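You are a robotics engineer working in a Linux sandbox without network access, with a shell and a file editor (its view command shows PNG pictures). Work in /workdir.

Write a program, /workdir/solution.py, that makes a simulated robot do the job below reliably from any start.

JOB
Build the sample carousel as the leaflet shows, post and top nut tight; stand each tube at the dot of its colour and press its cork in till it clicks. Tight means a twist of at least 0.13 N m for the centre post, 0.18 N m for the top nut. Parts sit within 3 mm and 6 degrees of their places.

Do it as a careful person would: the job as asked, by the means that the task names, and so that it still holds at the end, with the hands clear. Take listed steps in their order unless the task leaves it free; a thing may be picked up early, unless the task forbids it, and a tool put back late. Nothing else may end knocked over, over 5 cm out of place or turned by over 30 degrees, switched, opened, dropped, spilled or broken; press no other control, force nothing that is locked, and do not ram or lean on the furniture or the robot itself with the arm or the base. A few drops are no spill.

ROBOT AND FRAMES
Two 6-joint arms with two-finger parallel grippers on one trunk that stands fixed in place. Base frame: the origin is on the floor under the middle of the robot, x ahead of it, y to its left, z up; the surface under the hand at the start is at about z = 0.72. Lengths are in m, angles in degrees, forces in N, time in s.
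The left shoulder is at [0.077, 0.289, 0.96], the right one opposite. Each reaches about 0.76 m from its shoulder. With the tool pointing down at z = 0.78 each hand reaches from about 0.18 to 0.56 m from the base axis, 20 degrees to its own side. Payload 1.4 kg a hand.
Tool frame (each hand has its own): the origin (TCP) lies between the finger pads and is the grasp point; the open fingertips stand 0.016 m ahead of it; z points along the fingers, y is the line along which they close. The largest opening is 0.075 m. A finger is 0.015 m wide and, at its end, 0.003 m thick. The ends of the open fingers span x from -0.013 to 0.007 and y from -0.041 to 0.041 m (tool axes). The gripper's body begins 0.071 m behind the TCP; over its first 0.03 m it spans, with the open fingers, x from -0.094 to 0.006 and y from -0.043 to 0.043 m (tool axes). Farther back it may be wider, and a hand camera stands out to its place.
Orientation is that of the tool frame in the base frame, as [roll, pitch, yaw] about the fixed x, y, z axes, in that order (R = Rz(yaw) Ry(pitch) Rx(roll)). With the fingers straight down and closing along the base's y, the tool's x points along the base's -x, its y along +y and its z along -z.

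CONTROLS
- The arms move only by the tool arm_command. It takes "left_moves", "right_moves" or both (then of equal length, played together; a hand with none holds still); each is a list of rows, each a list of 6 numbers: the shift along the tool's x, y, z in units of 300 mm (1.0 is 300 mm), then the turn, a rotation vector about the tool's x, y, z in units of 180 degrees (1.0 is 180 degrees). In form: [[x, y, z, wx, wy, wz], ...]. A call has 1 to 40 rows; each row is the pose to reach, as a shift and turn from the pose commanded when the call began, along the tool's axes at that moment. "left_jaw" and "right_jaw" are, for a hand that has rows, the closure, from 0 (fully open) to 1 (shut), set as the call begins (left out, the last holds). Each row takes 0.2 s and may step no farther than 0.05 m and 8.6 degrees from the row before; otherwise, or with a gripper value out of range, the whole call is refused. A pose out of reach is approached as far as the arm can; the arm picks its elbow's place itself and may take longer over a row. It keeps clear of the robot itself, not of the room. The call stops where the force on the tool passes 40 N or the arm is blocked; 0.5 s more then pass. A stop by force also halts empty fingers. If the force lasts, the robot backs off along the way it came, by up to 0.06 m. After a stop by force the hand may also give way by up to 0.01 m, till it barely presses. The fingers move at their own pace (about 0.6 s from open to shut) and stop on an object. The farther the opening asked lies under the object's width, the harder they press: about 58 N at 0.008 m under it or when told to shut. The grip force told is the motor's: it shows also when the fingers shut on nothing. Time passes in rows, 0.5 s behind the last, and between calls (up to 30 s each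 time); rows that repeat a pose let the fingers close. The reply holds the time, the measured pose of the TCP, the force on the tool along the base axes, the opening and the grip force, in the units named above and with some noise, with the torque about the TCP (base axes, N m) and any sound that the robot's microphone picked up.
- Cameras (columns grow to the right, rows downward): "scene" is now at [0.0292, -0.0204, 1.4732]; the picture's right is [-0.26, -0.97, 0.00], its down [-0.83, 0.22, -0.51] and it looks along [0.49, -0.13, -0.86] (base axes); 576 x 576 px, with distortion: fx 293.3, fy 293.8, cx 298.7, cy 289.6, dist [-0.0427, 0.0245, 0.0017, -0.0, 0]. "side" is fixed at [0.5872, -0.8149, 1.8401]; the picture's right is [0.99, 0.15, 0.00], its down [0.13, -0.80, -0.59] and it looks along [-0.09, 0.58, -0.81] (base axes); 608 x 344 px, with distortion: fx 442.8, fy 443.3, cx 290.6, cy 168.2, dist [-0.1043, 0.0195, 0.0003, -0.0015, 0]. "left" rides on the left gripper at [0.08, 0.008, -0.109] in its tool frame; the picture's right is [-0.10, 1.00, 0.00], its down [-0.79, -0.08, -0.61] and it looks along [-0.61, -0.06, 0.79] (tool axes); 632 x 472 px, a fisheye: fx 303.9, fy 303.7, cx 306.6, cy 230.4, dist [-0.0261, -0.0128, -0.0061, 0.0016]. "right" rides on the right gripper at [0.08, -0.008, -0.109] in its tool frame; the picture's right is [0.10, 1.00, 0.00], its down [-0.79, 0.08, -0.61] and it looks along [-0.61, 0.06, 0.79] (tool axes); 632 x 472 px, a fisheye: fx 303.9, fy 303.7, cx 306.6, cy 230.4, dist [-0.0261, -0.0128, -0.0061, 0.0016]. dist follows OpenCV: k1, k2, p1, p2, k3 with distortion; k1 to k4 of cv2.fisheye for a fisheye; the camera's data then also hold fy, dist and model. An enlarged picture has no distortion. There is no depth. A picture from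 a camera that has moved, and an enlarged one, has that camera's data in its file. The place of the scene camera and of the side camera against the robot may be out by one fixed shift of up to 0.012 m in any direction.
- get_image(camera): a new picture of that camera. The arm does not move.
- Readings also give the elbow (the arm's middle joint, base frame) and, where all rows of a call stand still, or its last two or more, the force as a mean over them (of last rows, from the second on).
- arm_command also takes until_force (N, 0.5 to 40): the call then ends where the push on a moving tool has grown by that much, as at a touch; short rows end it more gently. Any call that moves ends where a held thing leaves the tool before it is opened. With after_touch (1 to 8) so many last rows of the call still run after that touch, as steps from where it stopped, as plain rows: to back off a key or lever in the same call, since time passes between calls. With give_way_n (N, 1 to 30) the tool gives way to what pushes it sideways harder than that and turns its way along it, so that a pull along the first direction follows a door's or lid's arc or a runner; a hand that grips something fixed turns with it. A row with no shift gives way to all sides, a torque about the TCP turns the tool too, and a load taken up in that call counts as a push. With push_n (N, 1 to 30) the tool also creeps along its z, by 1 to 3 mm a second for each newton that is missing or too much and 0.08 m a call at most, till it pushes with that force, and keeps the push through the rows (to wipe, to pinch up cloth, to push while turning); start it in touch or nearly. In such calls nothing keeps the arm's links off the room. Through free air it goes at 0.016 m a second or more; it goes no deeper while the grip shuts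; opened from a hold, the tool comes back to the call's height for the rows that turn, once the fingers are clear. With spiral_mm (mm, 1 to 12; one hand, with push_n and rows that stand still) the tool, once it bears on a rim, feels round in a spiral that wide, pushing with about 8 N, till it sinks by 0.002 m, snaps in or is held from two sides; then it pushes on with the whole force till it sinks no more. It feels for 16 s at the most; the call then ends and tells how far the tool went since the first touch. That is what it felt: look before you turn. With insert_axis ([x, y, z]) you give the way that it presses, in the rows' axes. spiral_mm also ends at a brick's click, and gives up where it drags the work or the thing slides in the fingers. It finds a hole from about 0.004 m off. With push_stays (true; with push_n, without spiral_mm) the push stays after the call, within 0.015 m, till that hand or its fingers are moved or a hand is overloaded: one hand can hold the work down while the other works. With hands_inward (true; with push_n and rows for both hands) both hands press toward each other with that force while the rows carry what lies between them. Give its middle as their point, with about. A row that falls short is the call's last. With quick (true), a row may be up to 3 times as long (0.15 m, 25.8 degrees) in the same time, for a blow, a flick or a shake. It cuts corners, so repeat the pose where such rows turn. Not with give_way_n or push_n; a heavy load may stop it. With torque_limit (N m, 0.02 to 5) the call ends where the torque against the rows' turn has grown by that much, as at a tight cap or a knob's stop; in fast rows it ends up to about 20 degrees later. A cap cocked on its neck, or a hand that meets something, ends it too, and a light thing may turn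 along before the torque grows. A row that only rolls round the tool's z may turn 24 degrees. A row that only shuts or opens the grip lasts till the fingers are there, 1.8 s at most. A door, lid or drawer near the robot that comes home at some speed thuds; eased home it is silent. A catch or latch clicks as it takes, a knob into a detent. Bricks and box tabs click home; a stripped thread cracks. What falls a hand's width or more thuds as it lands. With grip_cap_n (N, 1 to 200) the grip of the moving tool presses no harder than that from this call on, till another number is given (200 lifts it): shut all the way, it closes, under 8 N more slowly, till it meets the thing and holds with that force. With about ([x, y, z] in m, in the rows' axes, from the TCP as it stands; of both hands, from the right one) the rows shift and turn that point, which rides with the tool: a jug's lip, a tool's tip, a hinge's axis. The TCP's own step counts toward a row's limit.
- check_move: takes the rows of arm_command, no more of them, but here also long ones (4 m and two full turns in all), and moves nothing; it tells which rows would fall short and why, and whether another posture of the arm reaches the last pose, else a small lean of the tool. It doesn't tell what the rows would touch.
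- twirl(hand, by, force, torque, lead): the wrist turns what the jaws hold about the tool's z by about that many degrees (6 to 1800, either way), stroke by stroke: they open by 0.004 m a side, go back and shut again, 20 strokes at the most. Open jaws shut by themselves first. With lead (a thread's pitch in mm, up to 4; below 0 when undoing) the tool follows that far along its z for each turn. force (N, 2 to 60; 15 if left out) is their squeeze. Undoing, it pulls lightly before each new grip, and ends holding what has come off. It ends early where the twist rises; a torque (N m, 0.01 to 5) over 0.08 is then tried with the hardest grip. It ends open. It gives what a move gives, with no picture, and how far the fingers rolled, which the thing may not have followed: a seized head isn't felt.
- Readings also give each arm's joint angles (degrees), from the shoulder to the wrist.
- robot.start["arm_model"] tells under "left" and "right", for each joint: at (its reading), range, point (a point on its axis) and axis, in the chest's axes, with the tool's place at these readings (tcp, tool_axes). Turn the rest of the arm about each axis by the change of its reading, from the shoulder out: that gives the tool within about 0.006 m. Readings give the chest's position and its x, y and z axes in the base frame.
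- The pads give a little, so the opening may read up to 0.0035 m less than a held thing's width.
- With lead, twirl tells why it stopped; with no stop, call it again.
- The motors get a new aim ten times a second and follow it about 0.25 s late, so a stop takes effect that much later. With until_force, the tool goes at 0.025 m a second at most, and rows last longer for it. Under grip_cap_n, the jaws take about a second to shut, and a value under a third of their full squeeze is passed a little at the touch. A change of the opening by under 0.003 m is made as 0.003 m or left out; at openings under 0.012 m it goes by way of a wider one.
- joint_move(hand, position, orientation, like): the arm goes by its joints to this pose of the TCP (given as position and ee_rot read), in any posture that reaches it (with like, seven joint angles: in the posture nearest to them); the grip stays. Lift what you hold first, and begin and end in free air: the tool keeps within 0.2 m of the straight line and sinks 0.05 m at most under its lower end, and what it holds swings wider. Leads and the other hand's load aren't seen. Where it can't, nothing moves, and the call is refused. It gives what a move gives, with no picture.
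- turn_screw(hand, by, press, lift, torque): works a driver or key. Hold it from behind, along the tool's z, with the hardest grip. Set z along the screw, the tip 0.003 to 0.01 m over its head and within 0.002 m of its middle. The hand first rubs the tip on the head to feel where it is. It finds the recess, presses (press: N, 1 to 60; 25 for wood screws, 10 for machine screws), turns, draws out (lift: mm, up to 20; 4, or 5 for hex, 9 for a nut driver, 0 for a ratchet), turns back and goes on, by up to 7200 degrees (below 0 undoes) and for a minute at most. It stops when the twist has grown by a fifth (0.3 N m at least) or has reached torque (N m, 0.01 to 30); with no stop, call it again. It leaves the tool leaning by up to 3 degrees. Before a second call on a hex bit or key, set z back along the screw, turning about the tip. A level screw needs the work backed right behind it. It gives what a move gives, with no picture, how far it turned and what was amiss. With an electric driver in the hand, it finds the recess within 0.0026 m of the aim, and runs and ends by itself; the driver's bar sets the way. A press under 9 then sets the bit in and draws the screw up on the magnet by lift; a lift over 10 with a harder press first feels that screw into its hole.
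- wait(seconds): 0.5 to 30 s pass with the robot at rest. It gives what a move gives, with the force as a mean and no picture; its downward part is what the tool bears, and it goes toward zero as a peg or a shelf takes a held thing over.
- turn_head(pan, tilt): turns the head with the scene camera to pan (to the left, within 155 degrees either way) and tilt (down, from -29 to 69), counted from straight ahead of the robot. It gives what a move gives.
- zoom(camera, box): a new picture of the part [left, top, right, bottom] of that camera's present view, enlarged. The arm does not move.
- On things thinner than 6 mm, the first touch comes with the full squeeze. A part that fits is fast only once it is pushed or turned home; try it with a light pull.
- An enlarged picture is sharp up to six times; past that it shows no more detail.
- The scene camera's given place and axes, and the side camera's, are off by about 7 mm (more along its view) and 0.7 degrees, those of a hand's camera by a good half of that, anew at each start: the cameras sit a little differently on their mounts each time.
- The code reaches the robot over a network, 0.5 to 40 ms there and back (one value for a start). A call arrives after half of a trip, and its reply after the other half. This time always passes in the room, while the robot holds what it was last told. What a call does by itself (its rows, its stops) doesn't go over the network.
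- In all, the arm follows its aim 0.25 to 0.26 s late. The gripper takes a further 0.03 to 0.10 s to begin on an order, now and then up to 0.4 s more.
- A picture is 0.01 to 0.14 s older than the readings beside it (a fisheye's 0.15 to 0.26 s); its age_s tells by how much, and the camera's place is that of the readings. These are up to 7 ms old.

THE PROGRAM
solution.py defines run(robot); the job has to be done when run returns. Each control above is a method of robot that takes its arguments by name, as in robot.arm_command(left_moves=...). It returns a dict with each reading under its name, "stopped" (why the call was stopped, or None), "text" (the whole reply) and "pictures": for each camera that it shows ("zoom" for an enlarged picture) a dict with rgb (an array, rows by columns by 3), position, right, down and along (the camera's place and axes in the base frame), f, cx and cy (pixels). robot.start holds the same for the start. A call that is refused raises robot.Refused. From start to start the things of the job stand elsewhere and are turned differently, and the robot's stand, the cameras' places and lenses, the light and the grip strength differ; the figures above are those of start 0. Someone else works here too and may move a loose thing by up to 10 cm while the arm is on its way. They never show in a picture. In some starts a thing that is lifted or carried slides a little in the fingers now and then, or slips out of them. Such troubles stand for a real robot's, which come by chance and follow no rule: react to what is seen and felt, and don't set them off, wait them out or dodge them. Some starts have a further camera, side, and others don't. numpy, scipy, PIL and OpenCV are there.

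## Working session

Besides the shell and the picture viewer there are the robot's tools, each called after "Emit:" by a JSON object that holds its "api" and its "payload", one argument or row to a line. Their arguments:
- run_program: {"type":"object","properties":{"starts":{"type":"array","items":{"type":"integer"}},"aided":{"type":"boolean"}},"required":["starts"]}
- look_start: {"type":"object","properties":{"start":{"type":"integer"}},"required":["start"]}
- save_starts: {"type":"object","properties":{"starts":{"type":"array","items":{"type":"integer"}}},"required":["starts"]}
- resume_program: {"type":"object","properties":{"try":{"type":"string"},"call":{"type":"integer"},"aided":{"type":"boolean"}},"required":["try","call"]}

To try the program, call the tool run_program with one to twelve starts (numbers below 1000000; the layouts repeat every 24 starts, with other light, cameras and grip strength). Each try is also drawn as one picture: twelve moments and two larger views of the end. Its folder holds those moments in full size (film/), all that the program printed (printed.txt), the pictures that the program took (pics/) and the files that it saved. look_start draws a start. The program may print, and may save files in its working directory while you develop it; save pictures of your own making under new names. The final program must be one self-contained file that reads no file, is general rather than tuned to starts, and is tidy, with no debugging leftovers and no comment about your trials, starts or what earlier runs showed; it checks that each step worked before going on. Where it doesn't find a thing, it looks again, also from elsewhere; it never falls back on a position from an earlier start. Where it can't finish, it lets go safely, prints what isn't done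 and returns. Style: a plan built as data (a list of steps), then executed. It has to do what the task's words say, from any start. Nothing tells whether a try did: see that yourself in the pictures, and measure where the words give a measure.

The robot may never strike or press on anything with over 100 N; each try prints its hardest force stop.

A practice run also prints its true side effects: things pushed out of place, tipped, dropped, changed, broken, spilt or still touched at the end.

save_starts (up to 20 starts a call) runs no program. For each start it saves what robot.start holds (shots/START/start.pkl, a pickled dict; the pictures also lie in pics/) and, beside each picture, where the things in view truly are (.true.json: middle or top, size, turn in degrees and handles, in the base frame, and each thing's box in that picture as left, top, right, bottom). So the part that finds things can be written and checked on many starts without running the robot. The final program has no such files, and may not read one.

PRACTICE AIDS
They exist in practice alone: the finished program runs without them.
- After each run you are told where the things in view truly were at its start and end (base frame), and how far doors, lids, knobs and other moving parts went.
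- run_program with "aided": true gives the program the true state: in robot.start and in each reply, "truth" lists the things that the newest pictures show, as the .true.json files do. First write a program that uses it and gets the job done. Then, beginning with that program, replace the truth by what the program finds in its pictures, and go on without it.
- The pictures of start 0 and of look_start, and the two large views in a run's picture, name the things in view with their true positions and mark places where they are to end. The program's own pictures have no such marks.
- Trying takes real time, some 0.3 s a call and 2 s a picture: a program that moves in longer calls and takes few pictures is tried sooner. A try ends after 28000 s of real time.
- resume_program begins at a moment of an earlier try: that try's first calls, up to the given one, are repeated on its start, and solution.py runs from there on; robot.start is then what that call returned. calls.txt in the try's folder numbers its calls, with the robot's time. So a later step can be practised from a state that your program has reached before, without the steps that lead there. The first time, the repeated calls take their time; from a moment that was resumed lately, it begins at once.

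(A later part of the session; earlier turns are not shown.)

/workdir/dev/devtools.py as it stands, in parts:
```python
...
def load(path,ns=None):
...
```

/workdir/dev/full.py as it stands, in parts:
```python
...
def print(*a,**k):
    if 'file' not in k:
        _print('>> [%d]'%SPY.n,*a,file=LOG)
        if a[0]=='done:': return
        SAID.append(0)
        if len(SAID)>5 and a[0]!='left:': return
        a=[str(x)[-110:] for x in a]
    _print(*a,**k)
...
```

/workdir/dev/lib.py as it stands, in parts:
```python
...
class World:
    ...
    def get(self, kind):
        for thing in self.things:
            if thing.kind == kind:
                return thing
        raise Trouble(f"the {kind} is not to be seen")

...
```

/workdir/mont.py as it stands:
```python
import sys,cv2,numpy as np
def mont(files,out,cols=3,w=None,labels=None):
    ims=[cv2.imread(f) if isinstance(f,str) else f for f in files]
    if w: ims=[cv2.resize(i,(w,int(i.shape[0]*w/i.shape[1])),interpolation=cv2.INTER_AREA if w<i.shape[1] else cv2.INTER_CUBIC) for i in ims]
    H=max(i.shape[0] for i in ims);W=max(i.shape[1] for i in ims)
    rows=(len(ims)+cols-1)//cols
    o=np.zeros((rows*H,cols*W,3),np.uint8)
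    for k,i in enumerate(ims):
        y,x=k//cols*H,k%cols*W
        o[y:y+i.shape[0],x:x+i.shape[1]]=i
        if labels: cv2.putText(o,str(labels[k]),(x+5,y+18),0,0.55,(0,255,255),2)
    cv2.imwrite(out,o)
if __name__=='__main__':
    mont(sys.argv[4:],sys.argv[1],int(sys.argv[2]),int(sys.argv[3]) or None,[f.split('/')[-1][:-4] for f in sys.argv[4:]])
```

```bash
cd /workdir; cat src/70_assembly.py src/80_plan.py; cat dev/full.py dev/harness.py dev/common.py dev/show.sh build.py dev/ed.py
```

```text
# ---------------------------------------------------------------------------
# Fitting the parts together
# ---------------------------------------------------------------------------

PROBES = [np.zeros(3)] * 3 + list(ring(0.0015, 0, 4))
SCREW_PUSH = 12
CORK_PUSHES = (16, 22, 25, 28, 31, 34)


@dataclass(frozen=True)
class Seat:
    """Where a part belongs on another one.

    `catches` are the heights over the seat at which its foot has to find a hole or a stud, from the top down;
    `rest` is the most by which it may stay over the seat when it has found them all.
    """

    on: str
    place: tuple
    catches: tuple
    rest: float

    def pose(self, world):
        return world.get(self.on).pose @ frame(p=self.place)


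SEATS = {"post": Seat("base", (0, 0, 0.0206), (0.0114,), 0.006),
         "disc": Seat("base", (0, 0, 0.0706), (0.027,), 0.002),
         "nut": Seat("base", (0, 0, 0.0886), (0.009,), 0.007),
         **{f"{colour} tube": Seat("base", tuple(place), (0.0666, 0.01), 0.003)
            for colour, place in zip(COLOURS, ring(POCKET_CIRCLE, 0.01, 7))}}


def cork_seat(tube):
    return Seat(tube, (0, 0, 0.083), (0.012,), 0.007)


def see_on_carousel(world, hand, view, thing, guess, heights=(0.0,)):
    """The pose of a part, held or not, that is at one of several heights over a guess."""
    others = world.resting(thing) if thing is hand.load else in_the_way(world, hand, view, thing)
    doubt = [0.001, 0.001, 0.002, 0.015, 0.015, 0.05 if thing.shape is DISC else 1e-6]
    pose, share = sight(thing.shape, [shifted(guess, z * UP) for z in heights], view, 0.003, lambda _: doubt, others)
    if share < 0.25:
        raise Trouble(f"the {thing.kind} is not where it should be")
    return pose


def work_in(hand, seat, azimuth, catch, guide=None):
    """Takes the load's foot past a height over its seat at which it may catch, and tries around if it does.

    A load that passes through a hole at the height `guide` is swung about it.
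    """
    def go(height, push):
        foot = height * UP + correction
        axes = None if guide is None else aligning(UP, unit(guide * UP - foot))
        hand.follow([carrying(hand, seat @ frame(axes, foot), azimuth)], push, 0.004)
        return carry(inverse(seat), load_pose(hand)[:3, 3])

    correction = np.zeros(3)
    for probe in PROBES:
        go(catch + 0.004, 0)
        offset = go(catch - 0.007, 2)
        if offset[2] < catch - 0.0035:
            return True
        go(catch + 0.011, 0)
        correction = ((correction + probe - offset) * [1, 1, 0]).clip(-0.003, 0.003)
    return False


def holes_over_pockets(world, hand, seat, lift):
    """The best of the azimuths at which the held disc's holes are over the base's pockets."""
    azimuths = np.arange(7) * 360 / 7 - heading((inverse(seat) @ carrying(hand, seat, 0) @ hand.load_pose)[:3, 0])
    return max(azimuths, key=lambda azimuth: comfort(world, hand, hand.load, carrying(hand, seat, azimuth), lift))


def bring_home(world, thing, seat):
    """Fetches a part and lowers it into its seat; tells the hand, which still holds it, and its azimuth."""
    lift = seat.catches[0] + 0.024
    hold = fetch(world, thing, seat.pose(world), lift)
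    hand, azimuth = hold.hand, hold.azimuth
    for _ in range(4):
        if thing.shape is DISC:
            azimuth = holes_over_pockets(world, hand, seat.pose(world), lift)
        world.travel(hand, shifted(carrying(hand, seat.pose(world), azimuth), lift * UP))
        see_load(hand)
        view = see_carousel(world, hand)
        if thing.shape is CORK:
            tube = world.get(seat.on)
            tube.pose = see_on_carousel(world, hand, view, tube, tube.pose)
        goal = seat.pose(world)
        if thing.shape is DISC:
            azimuth -= wrap(heading((inverse(goal) @ carrying(hand, goal, azimuth) @ hand.load_pose)[:3, 0]), 360 / 7)
        hand.slide(shifted(carrying(hand, goal, azimuth), (lift - 0.012) * UP), 0.005)
        hand.anchor()
        if all(work_in(hand, goal, azimuth, catch, guide) for catch, guide in zip(seat.catches, (None,) + seat.catches)):
            hand.follow([carrying(hand, goal, azimuth)], 3, 0.005)
            view = see_carousel(world, hand)
            pose = see_on_carousel(world, hand, view, thing, load_pose(hand), (0, -0.004, 0.004, -0.008, 0.008))
            offset = carry(inverse(seat.pose(world)), pose[:3, 3])
            if offset[2] < seat.rest and length(offset[:2]) < 0.003:
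                thing.pose, hand.load_pose = pose, inverse(hand.pose) @ pose
                return hand, azimuth
        hand.follow([shifted(carrying(hand, goal, azimuth), lift * UP)])
    raise Trouble(f"the {thing.kind} does not go in")


def set_in_place(world, kind):
    thing = world.get(kind)
    hand, azimuth = bring_home(world, thing, SEATS[kind])
    hand.follow([carrying(hand, frame(SEATS[kind].pose(world)[:3, :3], thing.place), azimuth)], 0)
    thing.placed = True
    let_go(hand)
    thing.pose = see_on_carousel(world, hand, see_carousel(world, hand), thing, thing.pose)


def press_cork(world, tube):
    """Presses a cork into a tube, harder and harder until it clicks."""
    corks = world.loose("cork")
    if not corks:
        raise Trouble("no further cork is to be seen")
    cork, seat = max(corks, key=lambda thing: length(thing.place - world.get("base").place)), cork_seat(tube)
    hand, azimuth = bring_home(world, cork, seat)
    pose, hand.heard = carrying(hand, seat.pose(world), azimuth), ""
    for push in CORK_PUSHES:
        hand.follow([pose], push, 0.008)
        hand.pause()
        if hand.heard:
            break
    hand.follow([pose], 0)
    if not hand.heard:
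        raise Trouble(f"the cork of the {tube} does not click")
    cork.pose, cork.placed = seat.pose(world), True
    let_go(hand)


def longest_stroke(world, thing):
    """Hand and tool poses of the longest clockwise turn that a hand can give a standing part."""
    options = []
    for hand, lean in itertools.product(world.hands, WORKING_LEANS[1:]):
        azimuths = hand.bearing(thing.place) + np.arange(100, -101, -10)
        poses = [GRIPS[thing.shape].pose(frame(p=thing.place), azimuth, lean) for azimuth in azimuths]
        for good, run in itertools.groupby(poses, lambda pose: comfort(world, hand, thing, pose) > 5):
            run = list(run)
            if good and len(run) > 3:
                options.append((10 * len(run) - 2 * lean, hand, [shifted(pose, -thing.place) for pose in run]))
    if not options:
        raise Trouble(f"no hand can turn the {thing.kind}")
    return max(options, key=lambda option: option[0])[1:]


def turn_once(hand, thing, arc, twist):
    """One stroke along the poses of an arc, pressing down so that the base stays; True if it met the twist."""
    close_on(hand, thing)
    hand.follow(arc[:1], SCREW_PUSH)
    at, resisted = 0, 0
    while at < len(arc) - 1 and resisted < 2:
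        ahead = arc[at + 1:at + (2 if resisted else 4)]
        hand.follow(ahead, SCREW_PUSH, turn=5.1)
        at += len(ahead)
        resisted = resisted + 1 if hand.torque[2] > twist else 0
    hand.follow([arc[at]], 0)
    hand.jaws(GRIPS[thing.shape].opening)
    if resisted < 2:
        hand.follow(arc[at - 1::-1], step=0.03, turn=8.4)
    return resisted == 2


def tighten(world, kind, twist):
    """Screws a part down in strokes until it sits on its seat and resists with more than the twist."""
    thing, seat = world.get(kind), SEATS[kind]
    hand, arc = longest_stroke(world, thing)
    hover, tight = headroom(thing.shape) * UP, False
    for _ in range(14):
        world.travel(hand, shifted(arc[0], thing.place + hover), GRIPS[thing.shape].opening)
        thing.pose = see_on_carousel(world, hand, see_carousel(world, hand), thing, thing.pose, (0, -0.002))
        if tight and thing.place[2] - seat.pose(world)[2, 3] < 0.001:
            return
        poses = [shifted(pose, np.r_[seat.pose(world)[:2, 3], thing.place[2]]) for pose in arc]
        reach_down(hand, poses[0])
        tight = any(turn_once(hand, thing, poses, twist) for _ in range(4))
        hand.rise(hover[2])
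    raise Trouble(f"the {kind} does not get tight")


# ---------------------------------------------------------------------------
# The plan
# ---------------------------------------------------------------------------

ATTEMPTS = 5


@dataclass(frozen=True)
class Step:
    """Steps of one stage may be done in any order."""

    stage: int
    text: str
    part: str
    action: callable


def make_plan(world):
    def reach(colour):
        places = [thing.place for thing in world.things if thing.kind == f"{colour} tube"]
        return min((length(place - hand.root) for place in places for hand in world.hands), default=1.0)

    tubes = [f"{colour} tube" for colour in sorted(COLOURS, key=reach)]
    return [Step(0, "make room around the base", "cork", make_room),
            Step(1, "stand the post on the base's stud", "post", partial(set_in_place, kind="post")),
            Step(2, "tighten the post", "post", partial(tighten, kind="post", twist=0.24)),
            Step(3, "slide the disc onto the post", "disc", partial(set_in_place, kind="disc")),
            Step(4, "set the top nut on the post", "nut", partial(set_in_place, kind="nut")),
            Step(5, "tighten the top nut", "nut", partial(tighten, kind="nut", twist=0.28)),
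            *[Step(6, f"stand the {tube} at its dot", tube, partial(set_in_place, kind=tube)) for tube in tubes],
            *[Step(7, f"press a cork into the {tube}", "cork", partial(press_cork, tube=tube)) for tube in tubes]]


def free_hand(world, hand):
    """Leaves a hand empty and open above the things: what it still holds goes onto the table."""
    hand.pause()
    thing = hand.load
    if thing and hand.opening > GRIPS[thing.shape].width / 2:
        lift_clear(world, hand, 0.01)
        held = hand.load_pose[:3, 2]
        lean = math.degrees(math.atan2(-held[0], -held[2]))
        poses = [pose for spot in free_spots(world, thing)[:8] for pose in resting_poses(KINDS[thing.kind], spot, 45)]
        options = [(best_hold(world, hand, thing, pose, lean), pose) for pose in poses]
        hold, pose = max(options, key=lambda option: option[0].mark + 20 * option[1][2, 2])
        put_down(world, hand, pose, hold.azimuth)
    elif gap(hand.pose, parking(hand))[0] > 0.03:
        if thing:
            world.things.remove(thing)
        hand.load = None
        hand.jaws(max(hand.opening + 0.008, 0.036))
        hand.rise(max(0.0, OVER_ALL - hand.pose[2, 3]))


def recover(world, step, attempt):
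    world.may_lie.add(step.part)
    for hand in world.hands:
        free_hand(world, hand)
    look_again(world, (0.0, 0.05, -0.04)[attempt % 3])


def execute(world, plan):
    """Works off the plan, and takes each step out of it once it is done and checked."""
    failures = dict.fromkeys(plan, 0)
    upset = None
    while plan and failures[plan[0]] < ATTEMPTS:
        step = plan[0]
        try:
            if upset:
                recover(world, upset, sum(failures.values()))
            upset = step
            step.action(world)
            upset = None
            print("done:", plan.pop(0).text)
        except Trouble as trouble:
            print(f"trouble with '{step.text}': {trouble}")
            failures[step] += 1
            plan.sort(key=lambda other: (other.stage, failures[other] // 2))


def run(robot):
    world = World([Hand(robot, side) for side in ("left", "right")])
    plan = make_plan(world)
    try:
        take_stock(world, calibrate(world))
        plan = make_plan(world)
        execute(world, plan)
    except (Trouble, robot.Refused) as trouble:
        print("giving up:", trouble)
    for hand in world.hands:
        try:
            if plan:
                free_hand(world, hand)
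            world.park(hand)
        except (Trouble, robot.Refused) as trouble:
            print(f"the {hand.side} hand stays where it is: {trouble}")
    for step in plan:
        print("not done:", step.text)
def logged(name,describe,owner=None):
    f=getattr(owner,name) if owner else globals()[name]
    def g(*a,**k):
        say(' [%d] %s %s'%(SPY.n,name,describe(*a,**k))); return f(*a,**k)
    if owner: setattr(owner,name,g)
    else: globals()[name]=g
mm=lambda p:(np.asarray(p)*1e3).round().astype(int)
logged('pick',lambda W,t,h:'%s at %s axis %s: %s lean %d az %d mark %.0f'%(t.kind,mm(t.place),t.pose[:3,2].round(2),h.hand.side,h.lean,h.azimuth,h.mark))
logged('put_down',lambda W,h,goal,az:'at %s axis %s az %d'%(mm(goal[:3,3]),goal[:3,2].round(2),az))
logged('work_in',lambda h,seat,az,catch,guide=None:'catch %.4f az %.0f'%(catch,az))
logged('turn_once',lambda h,t,arc,tw:'%s %d'%(h.side,len(arc)))
logged('look_again',lambda W,a:''); logged('free_hand',lambda W,h:h.side+' %.4f'%h.opening); logged('let_go',lambda h:''); logged('examine',lambda W,t:'')
_move=World.move
def move(self,hand,goal,opening=None):
    t0=time.process_time(); _move(self,hand,goal,opening); say('  [%d] moved %s to %s off %.1f mm %.1f deg F %s w %.1f cpu %.1f'%(SPY.n,hand.side,mm(goal[:3,3]),gap(hand.pose,goal)[0]*1e3,gap(hand.pose,goal)[1],hand.force.round(),hand.opening*1e3,time.process_time()-t0))
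World.move=move
_close=close_on
def close_on(h,t):
    try: _close(h,t)
    finally: say('  [%d] closed w %.1f g %.0f'%(SPY.n,h.opening*1e3,h.reply[h.side+'_grasp_force']))
_find=Survey.find
def find(self,wanted,others,may_lie,misses):
    r=_find(self,wanted,others,may_lie,misses); say('  found',', '.join('%s %d %s%s'%(t.kind[:3],m*100,mm(t.place[:2]),'' if t.upright else ' lying') for t,m in r)); return r
Survey.find=find
_stock=take_stock
def take_stock(W,views):
    os.makedirs('sv',exist_ok=True); dump(dict(cal=[(h.side,r,s) for h,r,s in CAL.sightings] if 'CAL' in globals() else None,start=SPY.start,views=views,base=W.get('base').pose,things=W.things,misses=W.misses,may_lie=W.may_lie),'sv/%04d.pkl'%SPY.n); _stock(W,views)
_print=print
def print(*a,**k):
    if 'file' not in k:
        _print('>> [%d]'%SPY.n,*a,file=LOG)
        if a[0]=='done:': return
        SAID.append(0)
        if len(SAID)>5 and a[0]!='left:': return
        a=[str(x)[-110:] for x in a]
    _print(*a,**k)
SAID=[]
def run(robot):
    W,todo=begin(robot)
    try:
        if todo is None: take_stock(W,calibrate(W))
        plan=make_plan(W)
        if todo is not None: plan=sorted([s for s in plan if s.text in todo],key=lambda s:todo.index(s.text))
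        def saving(s):
            def act(W):
                save(W,s.text[:5]+s.text[-12:],[p.text for p in plan])
                try: s.action(W)
                except Trouble: save(W,'trouble',[p.text for p in plan]); raise
            return replace(s,action=act)
        plan=[saving(s) for s in plan]
        execute(W,plan)
        for h in W.hands:
            if plan: free_hand(W,h)
            W.park(h)
        save(W,'end',[]); print('left:',len(plan))
    except Exception:
        traceback.print_exc(file=LOG); print('left:','crash',traceback.format_exc())
import pickle, time, sys, traceback
sys.path.insert(0,'/workdir/dev')
from devtools import *
class Spy:
    def __init__(s,robot,n=0): s._r=robot; s.n=n; s.start=robot.start; s.Refused=robot.Refused; s.last=robot.start
    def __getattr__(s,k):
        f=getattr(s._r,k)
        def g(**kw):
            r=f(**kw); s.n+=1
            if 'time_s' in r and 'left_position' in r: s.last=r
            x={a:b for a,b in r.items() if not a.startswith(('left_','right_','chest','head','time_s','text','pictures','left joints','right joints','stops so')) and b}
            if x: say('  [%d %s] !! %s'%(s.n,k,x))
            return r
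        return g
def say(*a): print(*a,file=LOG)
SPY=None; VIEWS=[]
_look=Hand.look
def look(self,points=None):
    v=_look(self,points); v.call=SPY.n; return v
Hand.look=look
def overlay(v,shape,pose,others,name):
    im=v.rgb[...,::-1].copy()
    for u in seen_outline(shape,pose,v,others)[1]: cv2.circle(im,tuple((u*16).round().astype(int).tolist()),16,(0,255,0),-1,cv2.LINE_AA,4)
    os.makedirs('ov',exist_ok=True); cv2.imwrite(f'ov/{name}.jpg',im)
_sight=sight
def sight(shape,guesses,view,radius,doubt,others=()):
    p,share=_sight(shape,guesses,view,radius,doubt,others)
    if SPY and hasattr(view,'call'):
        nm=[k for k,v in globals().items() if isinstance(v,Shape) and v==shape and k.isupper()]; nm=(nm[0] if nm else 'STACK')+'_'+sys._getframe(1).f_code.co_name.replace('see_','')[:5]
        overlay(view,shape,p,others,'%04d_%s'%(view.call,nm)); d=twist_of(inverse(guesses[0])@p)*np.repeat([1e3,57.3],3)
        say('  [%d] fit %s %.2f at %s moved %s'%(view.call,nm,share,(p[:3,3]*1e3).round(1),d.round(1)))
        os.makedirs('sg',exist_ok=True); dump(dict(shape=shape,guesses=guesses,view=view,radius=radius,doubt=doubt(guesses[0]),others=[copy.copy(o) for o in others],pose=p,share=share),'sg/%04d_%s.pkl'%(view.call,nm))
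    return p,share
def save(world,tag,extra=None):
    rob=[h.robot for h in world.hands]
    for h in world.hands: h.robot=None
    st=dict(n=SPY.n,hands=[{k:v for k,v in h.__dict__.items()} for h in world.hands],world={k:v for k,v in world.__dict__.items() if k not in ('hands','parked_balls')},extra=extra,t=SPY.last['time_s'])
    os.makedirs('st',exist_ok=True); dump(st,'st/%04d_%s.pkl'%(SPY.n,tag.replace(' ','_')))
    for h,r in zip(world.hands,rob): h.robot=r
    say('== %s: call %d, t %.0f, real %.0f, cpu %.0f'%(tag,SPY.n,SPY.last['time_s'],time.time()-T0,time.process_time()))
def begin(robot):
    global SPY,T0
    T0=time.time()
    if robot.start.get('time_s',1)==0:
        SPY=Spy(robot); return World([Hand(SPY,s) for s in ('left','right')]),None
    st=load(open('/workdir/dev/resume.txt').read().strip(),globals()); SPY=Spy(robot,st['n'])
    hands=[]
    for d in st['hands']:
        h=object.__new__(Hand); h.__dict__.update(d); h.robot=SPY; hands.append(h)
    W=World(hands); W.__dict__.update(st['world'])
    for t in W.things: t.shape=BASE if t.kind=='base' else KINDS[t.kind].shape
    for h in hands:
        if h.load: h.load.shape=KINDS[h.load.kind].shape
    return W,st['extra']
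_add=Calibration.add
def add(self,hand,read,s):
    global CAL; CAL=self
    pred=twist_of(inverse(self.base)@self.effect(hand,read)[1]@s)*np.repeat([1e3,57.3],3)
    m=_add(self,hand,read,s); say('  cal',hand.side,hand.joints(read).round(),'pred',pred.round(1),'miss %.1f'%max(m)); return m
Calibration.add=add

def state(h,tag=''):
    P=h.pose; say('  [%d] %-10s t %.1f at %s az %.1f lean %.1f F %s T %s w %.4f g %.0f'%(SPY.n,tag,h.reply['time_s'],(P[:3,3]*1e3).round(1),heading(np.cross(P[:3,1],UP)),math.degrees(math.acos(-P[2,2])),h.force.round(1),h.torque.round(2),h.opening,h.reply[h.side+'_grasp_force']))
def text(h): say('     TEXT',' | '.join(l for l in h.reply['text'].split('\n') if not l.startswith(('left_','right_','chest','head','time_s'))),[k for k in h.reply if not k.startswith(('left_','right_','chest','head','time_s','text','pictures','stopped'))])
def snap(h,name,pts=None):
    v=h.look(pts); os.makedirs('ov',exist_ok=True); cv2.imwrite('ov/%04d_%s.jpg'%(SPY.n,name),v.rgb[...,::-1]); return v
_follow=Hand.follow
def follow(self,poses,push=0.0,*a,**k):
    _follow(self,poses,push,*a,**k)
    if VERBOSE: say('  [%d] push %g miss %s turn %s Fz %.1f Tz %.2f w %.1f'%(SPY.n,push,((self.pose-poses[-1])[:3,3]*1e3).round(1),(rotvec(self.pose[:3,:3]@poses[-1][:3,:3].T)*57.3).round(1),self.force[2],self.torque[2],self.opening*1e3))
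Hand.follow=follow; VERBOSE=True
def rel(W,pose): 
    r=inverse(W.get('base').pose)@pose; return '%s tilt %s yaw %.1f'%((r[:3,3]*1e3).round(1),(r[:2,2]*57.3).round(1),wrap(heading(r[:3,0]),360/7))
#!/bin/bash
# show.sh run from to : log lines between two call numbers
awk -v a=$2 -v b=$3 '{ if (match($0,/\[[0-9]+/)) n=substr($0,RSTART+1,RLENGTH-1)+0; if ($0 ~ /^==/ || $0 ~ /^  found/) n=last; last=n; if (n>=a && n<=b) print }' /workdir/runs/$1/dev.log | grep -v "  cal " | cut -c1-${4:-150}
"""python3 build.py [devfile] : concatenates src/*.py into lib (dev/lib.py) and solution.py (+ dev tail)"""
import glob,sys
src=''.join(open(f).read() for f in sorted(glob.glob('/workdir/src/*.py')))
open('/workdir/dev/lib.py','w').write(src)
if len(sys.argv)>1:
    if sys.argv[1]=='final': open('/workdir/solution.py','w').write(src)
    else: open('/workdir/solution.py','w').write(src+''.join('\n\n'+open(f).read() for f in sys.argv[1:]))
def sub(f,a,b,n=1):
    f='/workdir/'+f; s=open(f).read(); assert s.count(a)>=1,(f,a)
    if n: assert s.count(a)==n,(f,a,s.count(a))
    open(f,'w').write(s.replace(a,b))
def between(f,a,b,new):
    f='/workdir/'+f; s=open(f).read(); i=s.index(a); j=s.index(b,i) if b else len(s); open(f,'w').write(s[:i]+new+s[j:])
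```

```bash
cd /workdir; ls runs | tail -12; grep -v "  cal " runs/025_start26/dev.log | grep -v " push " | cut -c1-220 | head -90
```

```text
022_start15
023_start15
024_start24
024_start27
024_start33
024_start39
025_start25
025_start26
025_start29
025_start48
025_start51
025_start57
  [3] moved right to [ 220 -260  980] off 2.1 mm 0.4 deg F [0. 1. 1.] w 75.1 cpu 0.0
  [5] moved left to [409 -66 912] off 1.5 mm 0.1 deg F [ 0. -0.  0.] w 75.1 cpu 0.0
  [8] moved left to [440  96 930] off 2.5 mm 0.2 deg F [-0. -0.  1.] w 75.1 cpu 0.0
  [11] moved left to [365 -79 937] off 1.1 mm 0.2 deg F [ 0. -0.  0.] w 75.1 cpu 0.0
  [14] moved left to [490  71 964] off 1.9 mm 0.3 deg F [-1. -0. -0.] w 75.1 cpu 0.0
  [17] moved left to [388  36 937] off 2.1 mm 0.3 deg F [ 1. -0.  0.] w 75.1 cpu 0.0
  [20] moved left to [470 -59 932] off 2.9 mm 0.4 deg F [-0.  0.  0.] w 75.1 cpu 0.0
  [23] moved left to [501  47 912] off 3.8 mm 0.4 deg F [ 0. -0.  0.] w 75.1 cpu 0.1
  [26] moved left to [ 270  260 1000] off 4.2 mm 0.5 deg F [ 1. -1.  0.] w 75.1 cpu 0.0
  [30] moved left to [ 360  260 1040] off 1.9 mm 0.4 deg F [-0.  0.  0.] w 75.1 cpu 0.0
  [34] moved left to [ 420  210 1040] off 2.6 mm 0.5 deg F [-1.  1. -0.] w 75.1 cpu 0.0
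  [38] moved left to [ 420  110 1050] off 0.7 mm 0.7 deg F [-1.  1. -1.] w 75.1 cpu 0.0
  [42] moved left to [ 310   80 1000] off 1.9 mm 0.7 deg F [ 1. -1.  1.] w 75.1 cpu 0.0
  [46] moved left to [220 260 980] off 1.1 mm 0.2 deg F [ 1. -1.  0.] w 75.1 cpu 0.0
  [48] moved right to [485 -93 931] off 2.8 mm 0.2 deg F [-2. -1. -1.] w 75.1 cpu 0.0
  [51] moved right to [ 416 -182  930] off 2.9 mm 0.4 deg F [ 1.  1. -0.] w 75.1 cpu 0.0
  [54] moved right to [359  -4 930] off 2.7 mm 0.4 deg F [-0. -2. -0.] w 75.1 cpu 0.0
  [57] moved right to [ 375 -114  936] off 2.1 mm 0.5 deg F [1. 1. 0.] w 75.1 cpu 0.0
  [60] moved right to [449  10 915] off 3.6 mm 0.4 deg F [-2. -2. -0.] w 75.1 cpu 0.0
  [63] moved right to [ 454 -199  936] off 2.5 mm 0.6 deg F [-1.  0. -0.] w 75.1 cpu 0.0
  [66] moved right to [ 466 -127  979] off 1.8 mm 0.4 deg F [2. 0. 0.] w 75.1 cpu 0.0
  [69] moved right to [ 270 -260 1000] off 1.4 mm 0.6 deg F [0. 1. 0.] w 75.1 cpu 0.0
  [73] moved right to [ 360 -260 1040] off 2.5 mm 0.4 deg F [-1.  0. -1.] w 75.1 cpu 0.0
  [77] moved right to [ 420 -210 1040] off 2.8 mm 0.5 deg F [-0. -0. -1.] w 75.1 cpu 0.0
  [81] moved right to [ 420 -110 1050] off 1.3 mm 0.4 deg F [-1. -1. -1.] w 75.1 cpu 0.0
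  [85] moved right to [ 310  -80 1000] off 3.9 mm 0.8 deg F [1. 1. 0.] w 75.1 cpu 0.0
  found dis 73 [ 514 -356], cor 65 [380 -97], cor 63 [380 114], cor 63 [358  31], cor 62 [ 351 -174], cor 62 [399 -38], cor 60 [ 394 -268], cor 60 [401 234], nut 47 [ 547 -215], ora 41 [542 354], pin 38 [433 104], pur 36
== make und the base: call 87, t 104, real 206, cpu 26
>> [87] done: make room around the base
== stand base's stud: call 87, t 104, real 207, cpu 27
 [87] examine 
  [89] moved right to [ 426 -216  878] off 4.2 mm 0.6 deg F [-0.  0.  1.] w 75.1 cpu 0.0
  [90] fit POST_recog 0.58 at [ 445.5 -200.8  731.1] moved [-0.2  1.1 -6.1  3.  -0.   0. ]
 [90] pick post at [ 446 -201  731] axis [ 0.85 -0.53 -0.  ]: right lean 84 az 0 mark 10
  [92] moved right to [ 480 -223  807] off 2.3 mm 0.6 deg F [1. 0. 0.] w 32.4 cpu 0.0
  [93] fit POST_recog 0.49 at [ 444.6 -200.9  731.9] moved [-0.9 -0.6 -0.7  0.1 -0.   0. ]
  [96] closed w 21.6 g 36
  [99] fit POST_load 0.46 at [ 441.9 -200.2  762.4] moved [ 0.4  0.5  0.5 -0.2 -0.3  0. ]
 [99] put_down at [ 454 -228  731] axis [0. 1. 0.] az 0
  [101] moved right to [ 455 -188  768] off 1.9 mm 0.9 deg F [ 2.  1. -2.] w 21.6 cpu 0.0
  [102] fit POST_load 0.51 at [ 454.1 -227.4  762. ] moved [-0.1 -0.1 -0.  -0.1  0.1  0. ]
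 [105] let_go 
 [107] pick post at [ 454 -228  731] axis [0. 1. 0.]: left lean -52 az 170 mark 6
  [109] moved right to [ 220 -260  980] off 2.6 mm 0.4 deg F [0. 0. 0.] w 32.7 cpu 0.0
  [111] moved left to [ 453 -182  805] off 6.1 mm 0.7 deg F [-2.  2.  0.] w 32.9 cpu 0.0
  [112] fit POST_recog 0.51 at [ 456.3 -226.1  731.9] moved [-0.9 -1.8  1.8  0.5  0.1 -0. ]
  [115] closed w 21.1 g 35
  [118] fit POST_load 0.44 at [ 450.5 -214.5  748.7] moved [-0.2 -0.7  2.1  0.1  0.3  0. ]
 [118] put_down at [391  68 720] axis [0. 0. 1.] az -140
  [120] moved left to [386  64 793] off 3.6 mm 1.3 deg F [-1.  1. -2.] w 21.1 cpu 0.1
  [121] fit POST_load 0.37 at [394.5  66.1 747.7] moved [ 0.  -0.   0.  -0.  -0.1 -0. ]
 [124] let_go 
 [126] pick post at [400  67 720] axis [0. 0. 1.]: right lean 16 az 360 mark 17
  [128] moved left to [220 260 980] off 1.4 mm 0.4 deg F [ 1. -0.  1.] w 32.9 cpu 0.0
  [130] moved right to [398  65 836] off 3.7 mm 0.5 deg F [-2. -2. -0.] w 32.7 cpu 0.0
  [131] fit POST_recog -0.09 at [403.4  80.3 720.3] moved [12.7  6.1  0.3  0.   0.  -0. ]
  [132] fit POST_recog -0.11 at [399.3  93.1 720.5] moved [19.7 17.5  0.5  0.   0.   0. ]
== trouble: call 132, t 204, real 330, cpu 40
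>> [132] trouble with 'stand the post on the base's stud': the post is not where it was
 [132] free_hand left 0.0329
 [133] free_hand right 0.0327
 [136] look_again 
  [138] moved right to [ 220 -260  980] off 4.3 mm 0.7 deg F [1. 0. 0.] w 40.8 cpu 0.1
  [140] moved left to [ 270  310 1000] off 2.6 mm 0.4 deg F [-1. -1. -1.] w 74.8 cpu 0.0
  [143] moved left to [ 360  310 1040] off 1.1 mm 0.2 deg F [-1. -0. -1.] w 74.8 cpu 0.0
  [146] moved left to [ 420  260 1040] off 1.9 mm 0.4 deg F [-1.  0. -1.] w 74.8 cpu 0.0
  [149] moved left to [ 420  160 1050] off 1.0 mm 0.5 deg F [-1.  1. -1.] w 74.8 cpu 0.0
  [152] moved left to [ 310  130 1000] off 2.2 mm 0.4 deg F [0. 0. 0.] w 74.8 cpu 0.0
  [155] moved left to [220 260 980] off 1.8 mm 0.3 deg F [ 1. -0.  1.] w 74.8 cpu 0.0
  [157] moved right to [ 270 -310 1000] off 2.4 mm 0.4 deg F [-0.  0. -0.] w 74.8 cpu 0.0
  [160] moved right to [ 360 -310 1040] off 1.4 mm 0.1 deg F [ 1. -0.  1.] w 74.8 cpu 0.0
  [163] moved right to [ 420 -260 1040] off 1.2 mm 0.4 deg F [-1. -0. -1.] w 74.8 cpu 0.0
  [166] moved right to [ 420 -160 1050] off 1.3 mm 0.6 deg F [ 0.  0. -0.] w 74.8 cpu 0.0
  [169] moved right to [ 310 -130 1000] off 1.7 mm 0.5 deg F [1. 1. 1.] w 74.8 cpu 0.0
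  [172] moved right to [481 -65 908] off 4.8 mm 0.4 deg F [-2. -1. -0.] w 74.8 cpu 0.0
  [173] fit STACK_carou 0.88 at [527.2 -55.1 720.4] moved [-0.9  2.3  0.4 -0.   0.  -0.2]
  found dis 72 [ 514 -354], cor 65 [ 351 -172], cor 65 [371 116], cor 64 [380 -96], cor 63 [401 234], cor 62 [398 -38], cor 60 [ 394 -267], cor 60 [357  31], nut 48 [ 546 -214], ora 41 [540 352], yel 37 [454 194], pur 36
== stand base's stud: call 173, t 248, real 413, cpu 62
 [173] examine 
  [175] moved right to [ 220 -260  980] off 1.7 mm 0.1 deg F [1. 1. 0.] w 74.8 cpu 0.0
  [177] moved left to [371 140 877] off 3.1 mm 0.4 deg F [-1.  1. -0.] w 74.8 cpu 0.0
  [178] fit POST_recog 0.63 at [428.7 150.  731.1] moved [ -0.3   0.7  49.8 179.    0.    0.2]
== trouble: call 178, t 274, real 438, cpu 64
>> [178] trouble with 'stand the post on the base's stud': no grip takes the post toward its place
 [178] free_hand left 0.0748
 [181] free_hand right 0.0748
 [182] look_again 
  [184] moved left to [ 270  220 1000] off 2.6 mm 0.6 deg F [ 1. -1.  0.] w 74.8 cpu 0.1
  [187] moved left to [ 360  220 1040] off 2.8 mm 0.3 deg F [-1. -0. -1.] w 74.8 cpu 0.0
  [190] moved left to [ 420  170 1040] off 2.9 mm 0.8 deg F [-1.  0. -1.] w 74.8 cpu 0.0
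```

```bash
cd /workdir; dev/show.sh 025_start26 107 132 200; ls runs/025_start26/ov | head -20; python3 mont.py v/m.png 3 520 runs/025_start26/ov/0112* runs/025_start26/ov/0118* runs/025_start26/ov/0121* runs/025_start26/ov/0131* runs/025_start26/ov/0132* runs/025_start26/ov/0178*
```

```text
  [107] push 0 miss [-0.6 -1.6 -3. ] turn [-0.5  0.2 -0.1] Fz -0.5 Tz 0.04 w 32.7
 [107] pick post at [ 454 -228  731] axis [0. 1. 0.]: left lean -52 az 170 mark 6
  [109] moved right to [ 220 -260  980] off 2.6 mm 0.4 deg F [0. 0. 0.] w 32.7 cpu 0.0
  [111] moved left to [ 453 -182  805] off 6.1 mm 0.7 deg F [-2.  2.  0.] w 32.9 cpu 0.0
  [112] fit POST_recog 0.51 at [ 456.3 -226.1  731.9] moved [-0.9 -1.8  1.8  0.5  0.1 -0. ]
  [113] push 0 miss [-2.3 -2.1  0.5] turn [ 0.   0.3 -0.3] Fz 1.1 Tz 0.00 w 32.9
  [114] push 0 miss [ 0.7 -0.6  1. ] turn [ 0.  -0.3 -0.3] Fz 0.4 Tz 0.02 w 32.9
  [115] closed w 21.1 g 35
  [116] push 0 miss [ -7.3   9.1 -21.4] turn [2.2 2.  0. ] Fz -2.1 Tz -0.01 w 21.1
  [118] fit POST_load 0.44 at [ 450.5 -214.5  748.7] moved [-0.2 -0.7  2.1  0.1  0.3  0. ]
 [118] put_down at [391  68 720] axis [0. 0. 1.] az -140
  [120] moved left to [386  64 793] off 3.6 mm 1.3 deg F [-1.  1. -2.] w 21.1 cpu 0.1
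  [121] fit POST_load 0.37 at [394.5  66.1 747.7] moved [ 0.  -0.   0.  -0.  -0.1 -0. ]
  [122] push 0 miss [ 4.8 -6.7 15.7] turn [-1.1 -1.4  0.1] Fz 3.7 Tz 0.03 w 21.1
  [123] push 4.5 miss [ 7.3 -4.6 21.8] turn [ 2.3 -4.5 -1.4] Fz 11.9 Tz 0.04 w 21.1
  [124] push 1 miss [ 6.  -1.9  2.6] turn [ 0.7 -3.2 -0.6] Fz 2.2 Tz 0.02 w 21.1
 [124] let_go 
  [126] push 0 miss [-0.4  1.5 -5.4] turn [0.5 0.7 0.1] Fz 0.0 Tz 0.02 w 32.9
 [126] pick post at [400  67 720] axis [0. 0. 1.]: right lean 16 az 360 mark 17
  [128] moved left to [220 260 980] off 1.4 mm 0.4 deg F [ 1. -0.  1.] w 32.9 cpu 0.0
  [130] moved right to [398  65 836] off 3.7 mm 0.5 deg F [-2. -2. -0.] w 32.7 cpu 0.0
  [131] fit POST_recog -0.09 at [403.4  80.3 720.3] moved [12.7  6.1  0.3  0.   0.  -0. ]
  [132] fit POST_recog -0.11 at [399.3  93.1 720.5] moved [19.7 17.5  0.5  0.   0.   0. ]
== trouble: call 132, t 204, real 330, cpu 40
>> [132] trouble with 'stand the post on the base's stud': the post is not where it was
 [132] free_hand left 0.0329
0090_POST_recog.jpg
0093_POST_recog.jpg
0099_POST_load.jpg
0102_POST_load.jpg
0112_POST_recog.jpg
0118_POST_load.jpg
0121_POST_load.jpg
0131_POST_recog.jpg
0132_POST_recog.jpg
0173_STACK_carou.jpg
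0178_POST_recog.jpg
0217_STACK_carou.jpg
0222_POST_recog.jpg
0261_STACK_carou.jpg
0266_POST_recog.jpg
0306_STACK_carou.jpg
```

View /workdir/v/m.png

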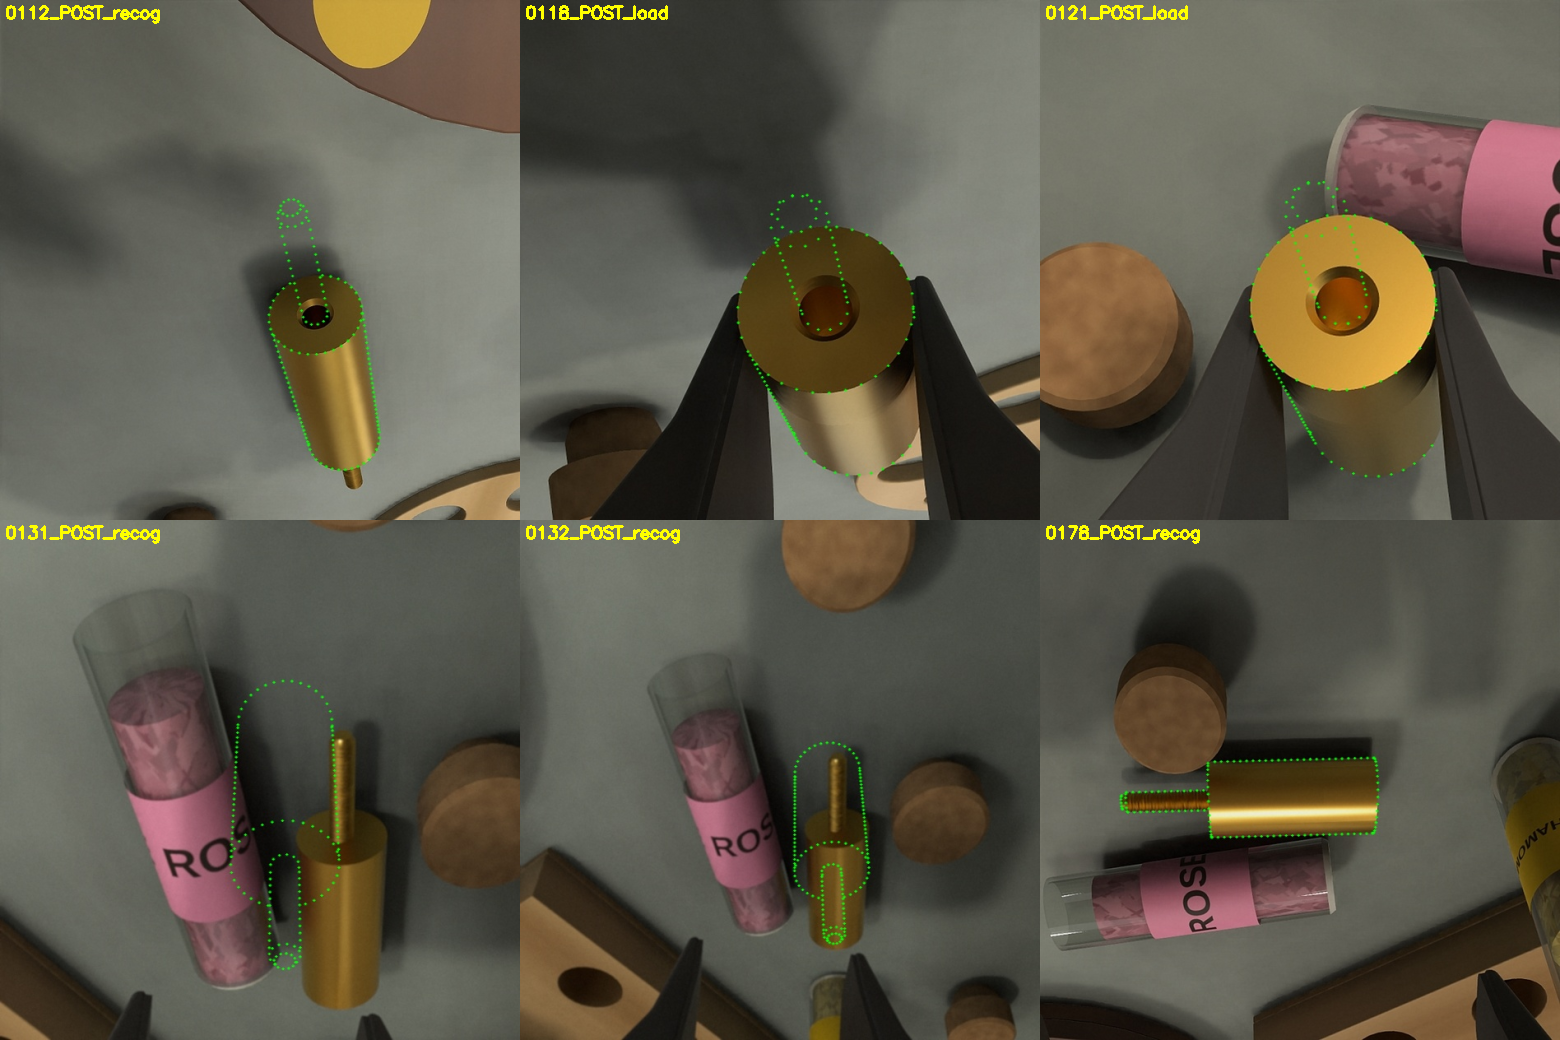

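```bash
cd /workdir; python3 - <<'E'
import json,glob
for s in range(24):
    T={}
    for f in glob.glob(f'shots/{s}/pics/*.true.json'):
        d=json.load(open(f))
        items=d if isinstance(d,list) else d.get('things',d)
        for t in items:
            T[t['name']]=t
    if s==2: 
        for k,v in T.items(): print(k,{a:b for a,b in v.items() if a not in('box','name')})
    print(s,[(k,v.get('middle'),v.get('size')) for k,v in T.items() if 'tube' in k and abs(v['middle'][2]-0.77)>0.008])
E
cat runs/025_start26/printed.txt | tail -20; ls runs/025_start26 runs/025_start26/film
```

```text
trouble with 'stand the post on the base's stud': the post is not where it was
trouble with 'stand the post on the base's stud': no grip takes the post toward its place
trouble with 'stand the post on the base's stud': no grip takes the post toward its place
trouble with 'stand the post on the base's stud': no grip takes the post toward its place
trouble with 'stand the post on the base's stud': no grip takes the post toward its place
left: 19
runs/025_start26:
calls.txt
dev.log
film
film.png
ov
pics
printed.txt
sg
solution.py
st
sv

runs/025_start26/film:
00_0s.png
01_23s.png
02_43s.png
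03_68s.png
04_83s.png
05_126s.png
06_151s.png
07_199s.png
08_236s.png
09_336s.png
10_407s.png
11_485s.pngTraceback (most recent call last):
  File "<stdin>", line 11, in <module>
KeyError: 'middle'
```

```bash
cd /workdir; head -c 1200 shots/2/pics/000_scene.true.json; echo; sed -n 1,60p dev/devtools.py
```

```text
{"time_s": 0.0, "things": [{"name": "carousel base", "centre": [0.525, -0.05, 0.736], "size": [0.18, 0.18, 0.032], "yaw": -90.0, "tilt": 0, "foot_top_z": [0.72, 0.752], "box": [262, 306, 362, 405]}, {"name": "tube disc", "centre": [0.513, -0.352, 0.729], "size": [0.144, 0.144, 0.018], "yaw": -100.0, "tilt": 0, "foot_top_z": [0.72, 0.738], "box": [120, 394, 202, 476]}, {"name": "mint tube", "centre": [0.578, 0.139, 0.771], "size": [0.025, 0.025, 0.095], "yaw": -88.0, "tilt": 0, "foot_top_z": [0.724, 0.819], "box": [409, 306, 429, 333]}, {"name": "chamomile tube", "centre": [0.452, 0.197, 0.767], "size": [0.025, 0.025, 0.095], "yaw": -138.0, "tilt": 0, "foot_top_z": [0.72, 0.815], "box": [397, 236, 417, 268]}, {"name": "hibiscus tube", "centre": [0.576, 0.189, 0.771], "size": [0.025, 0.025, 0.095], "yaw": -88.0, "tilt": 0, "foot_top_z": [0.724, 0.819], "box": [431, 293, 452, 319]}, {"name": "lavender tube", "centre": [0.442, 0.308, 0.767], "size": [0.025, 0.025, 0.095], "yaw": -22.0, "tilt": 0, "foot_top_z": [0.72, 0.815], "box": [442, 203, 464, 237]}, {"name": "marigold tube", "centre": [0.538, 0.355, 0.767], "size": [0.025, 0.025, 0.095], "yaw": -162.0, "tilt": 0, "foot_top_z": [0.
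import pickle, sys, os, cv2, numpy as np, json, glob
np.set_printoptions(precision=4,suppress=True,linewidth=160)
class _Log:
    def write(s,t):
        with open('dev.log','a') as f: f.write(t)
    def flush(s): pass
LOG=_Log()
class _P(pickle.Pickler):
    def persistent_id(s,o):
        if isinstance(o,np.ndarray) and o.dtype==np.uint8 and o.ndim==3: return ('png',cv2.imencode('.png',o)[1].tobytes())
        if type(o).__name__ in ('View','Thing','Shape','Plan','Stack'): return ('obj',type(o).__name__,id(o),{k:v for k,v in o.__dict__.items() if k not in ('edge_fields','tints','smoothed')})
        return None
def dump(o,path):
    with open(path,'wb') as f: _P(f).dump(o)
def load(path,ns=None):
    if ns is None:
        import lib; ns=lib.__dict__
    memo={}
    class U(pickle.Unpickler):
        def persistent_load(s,p):
            if p[0]=='png': return cv2.imdecode(np.frombuffer(p[1],np.uint8),1)
            if p[2] not in memo:
                o=object.__new__(ns[p[1]]); o.__dict__.update(p[3]); p[1]=='View' and o.__dict__.update(edge_fields={},smoothed={}); p[1]=='Shape' and o.__dict__.setdefault('holes',()); memo[p[2]]=o
            return memo[p[2]]
    with open(path,'rb') as f: return U(f).load()
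def true_things(s):
    th={}
    for f in glob.glob(f'/workdir/shots/{s%24}/pics/*.true.json'):
        for t in json.load(open(f))['things']: th[(t['name'],tuple(t['centre']))]=t
    return list(th.values())
```

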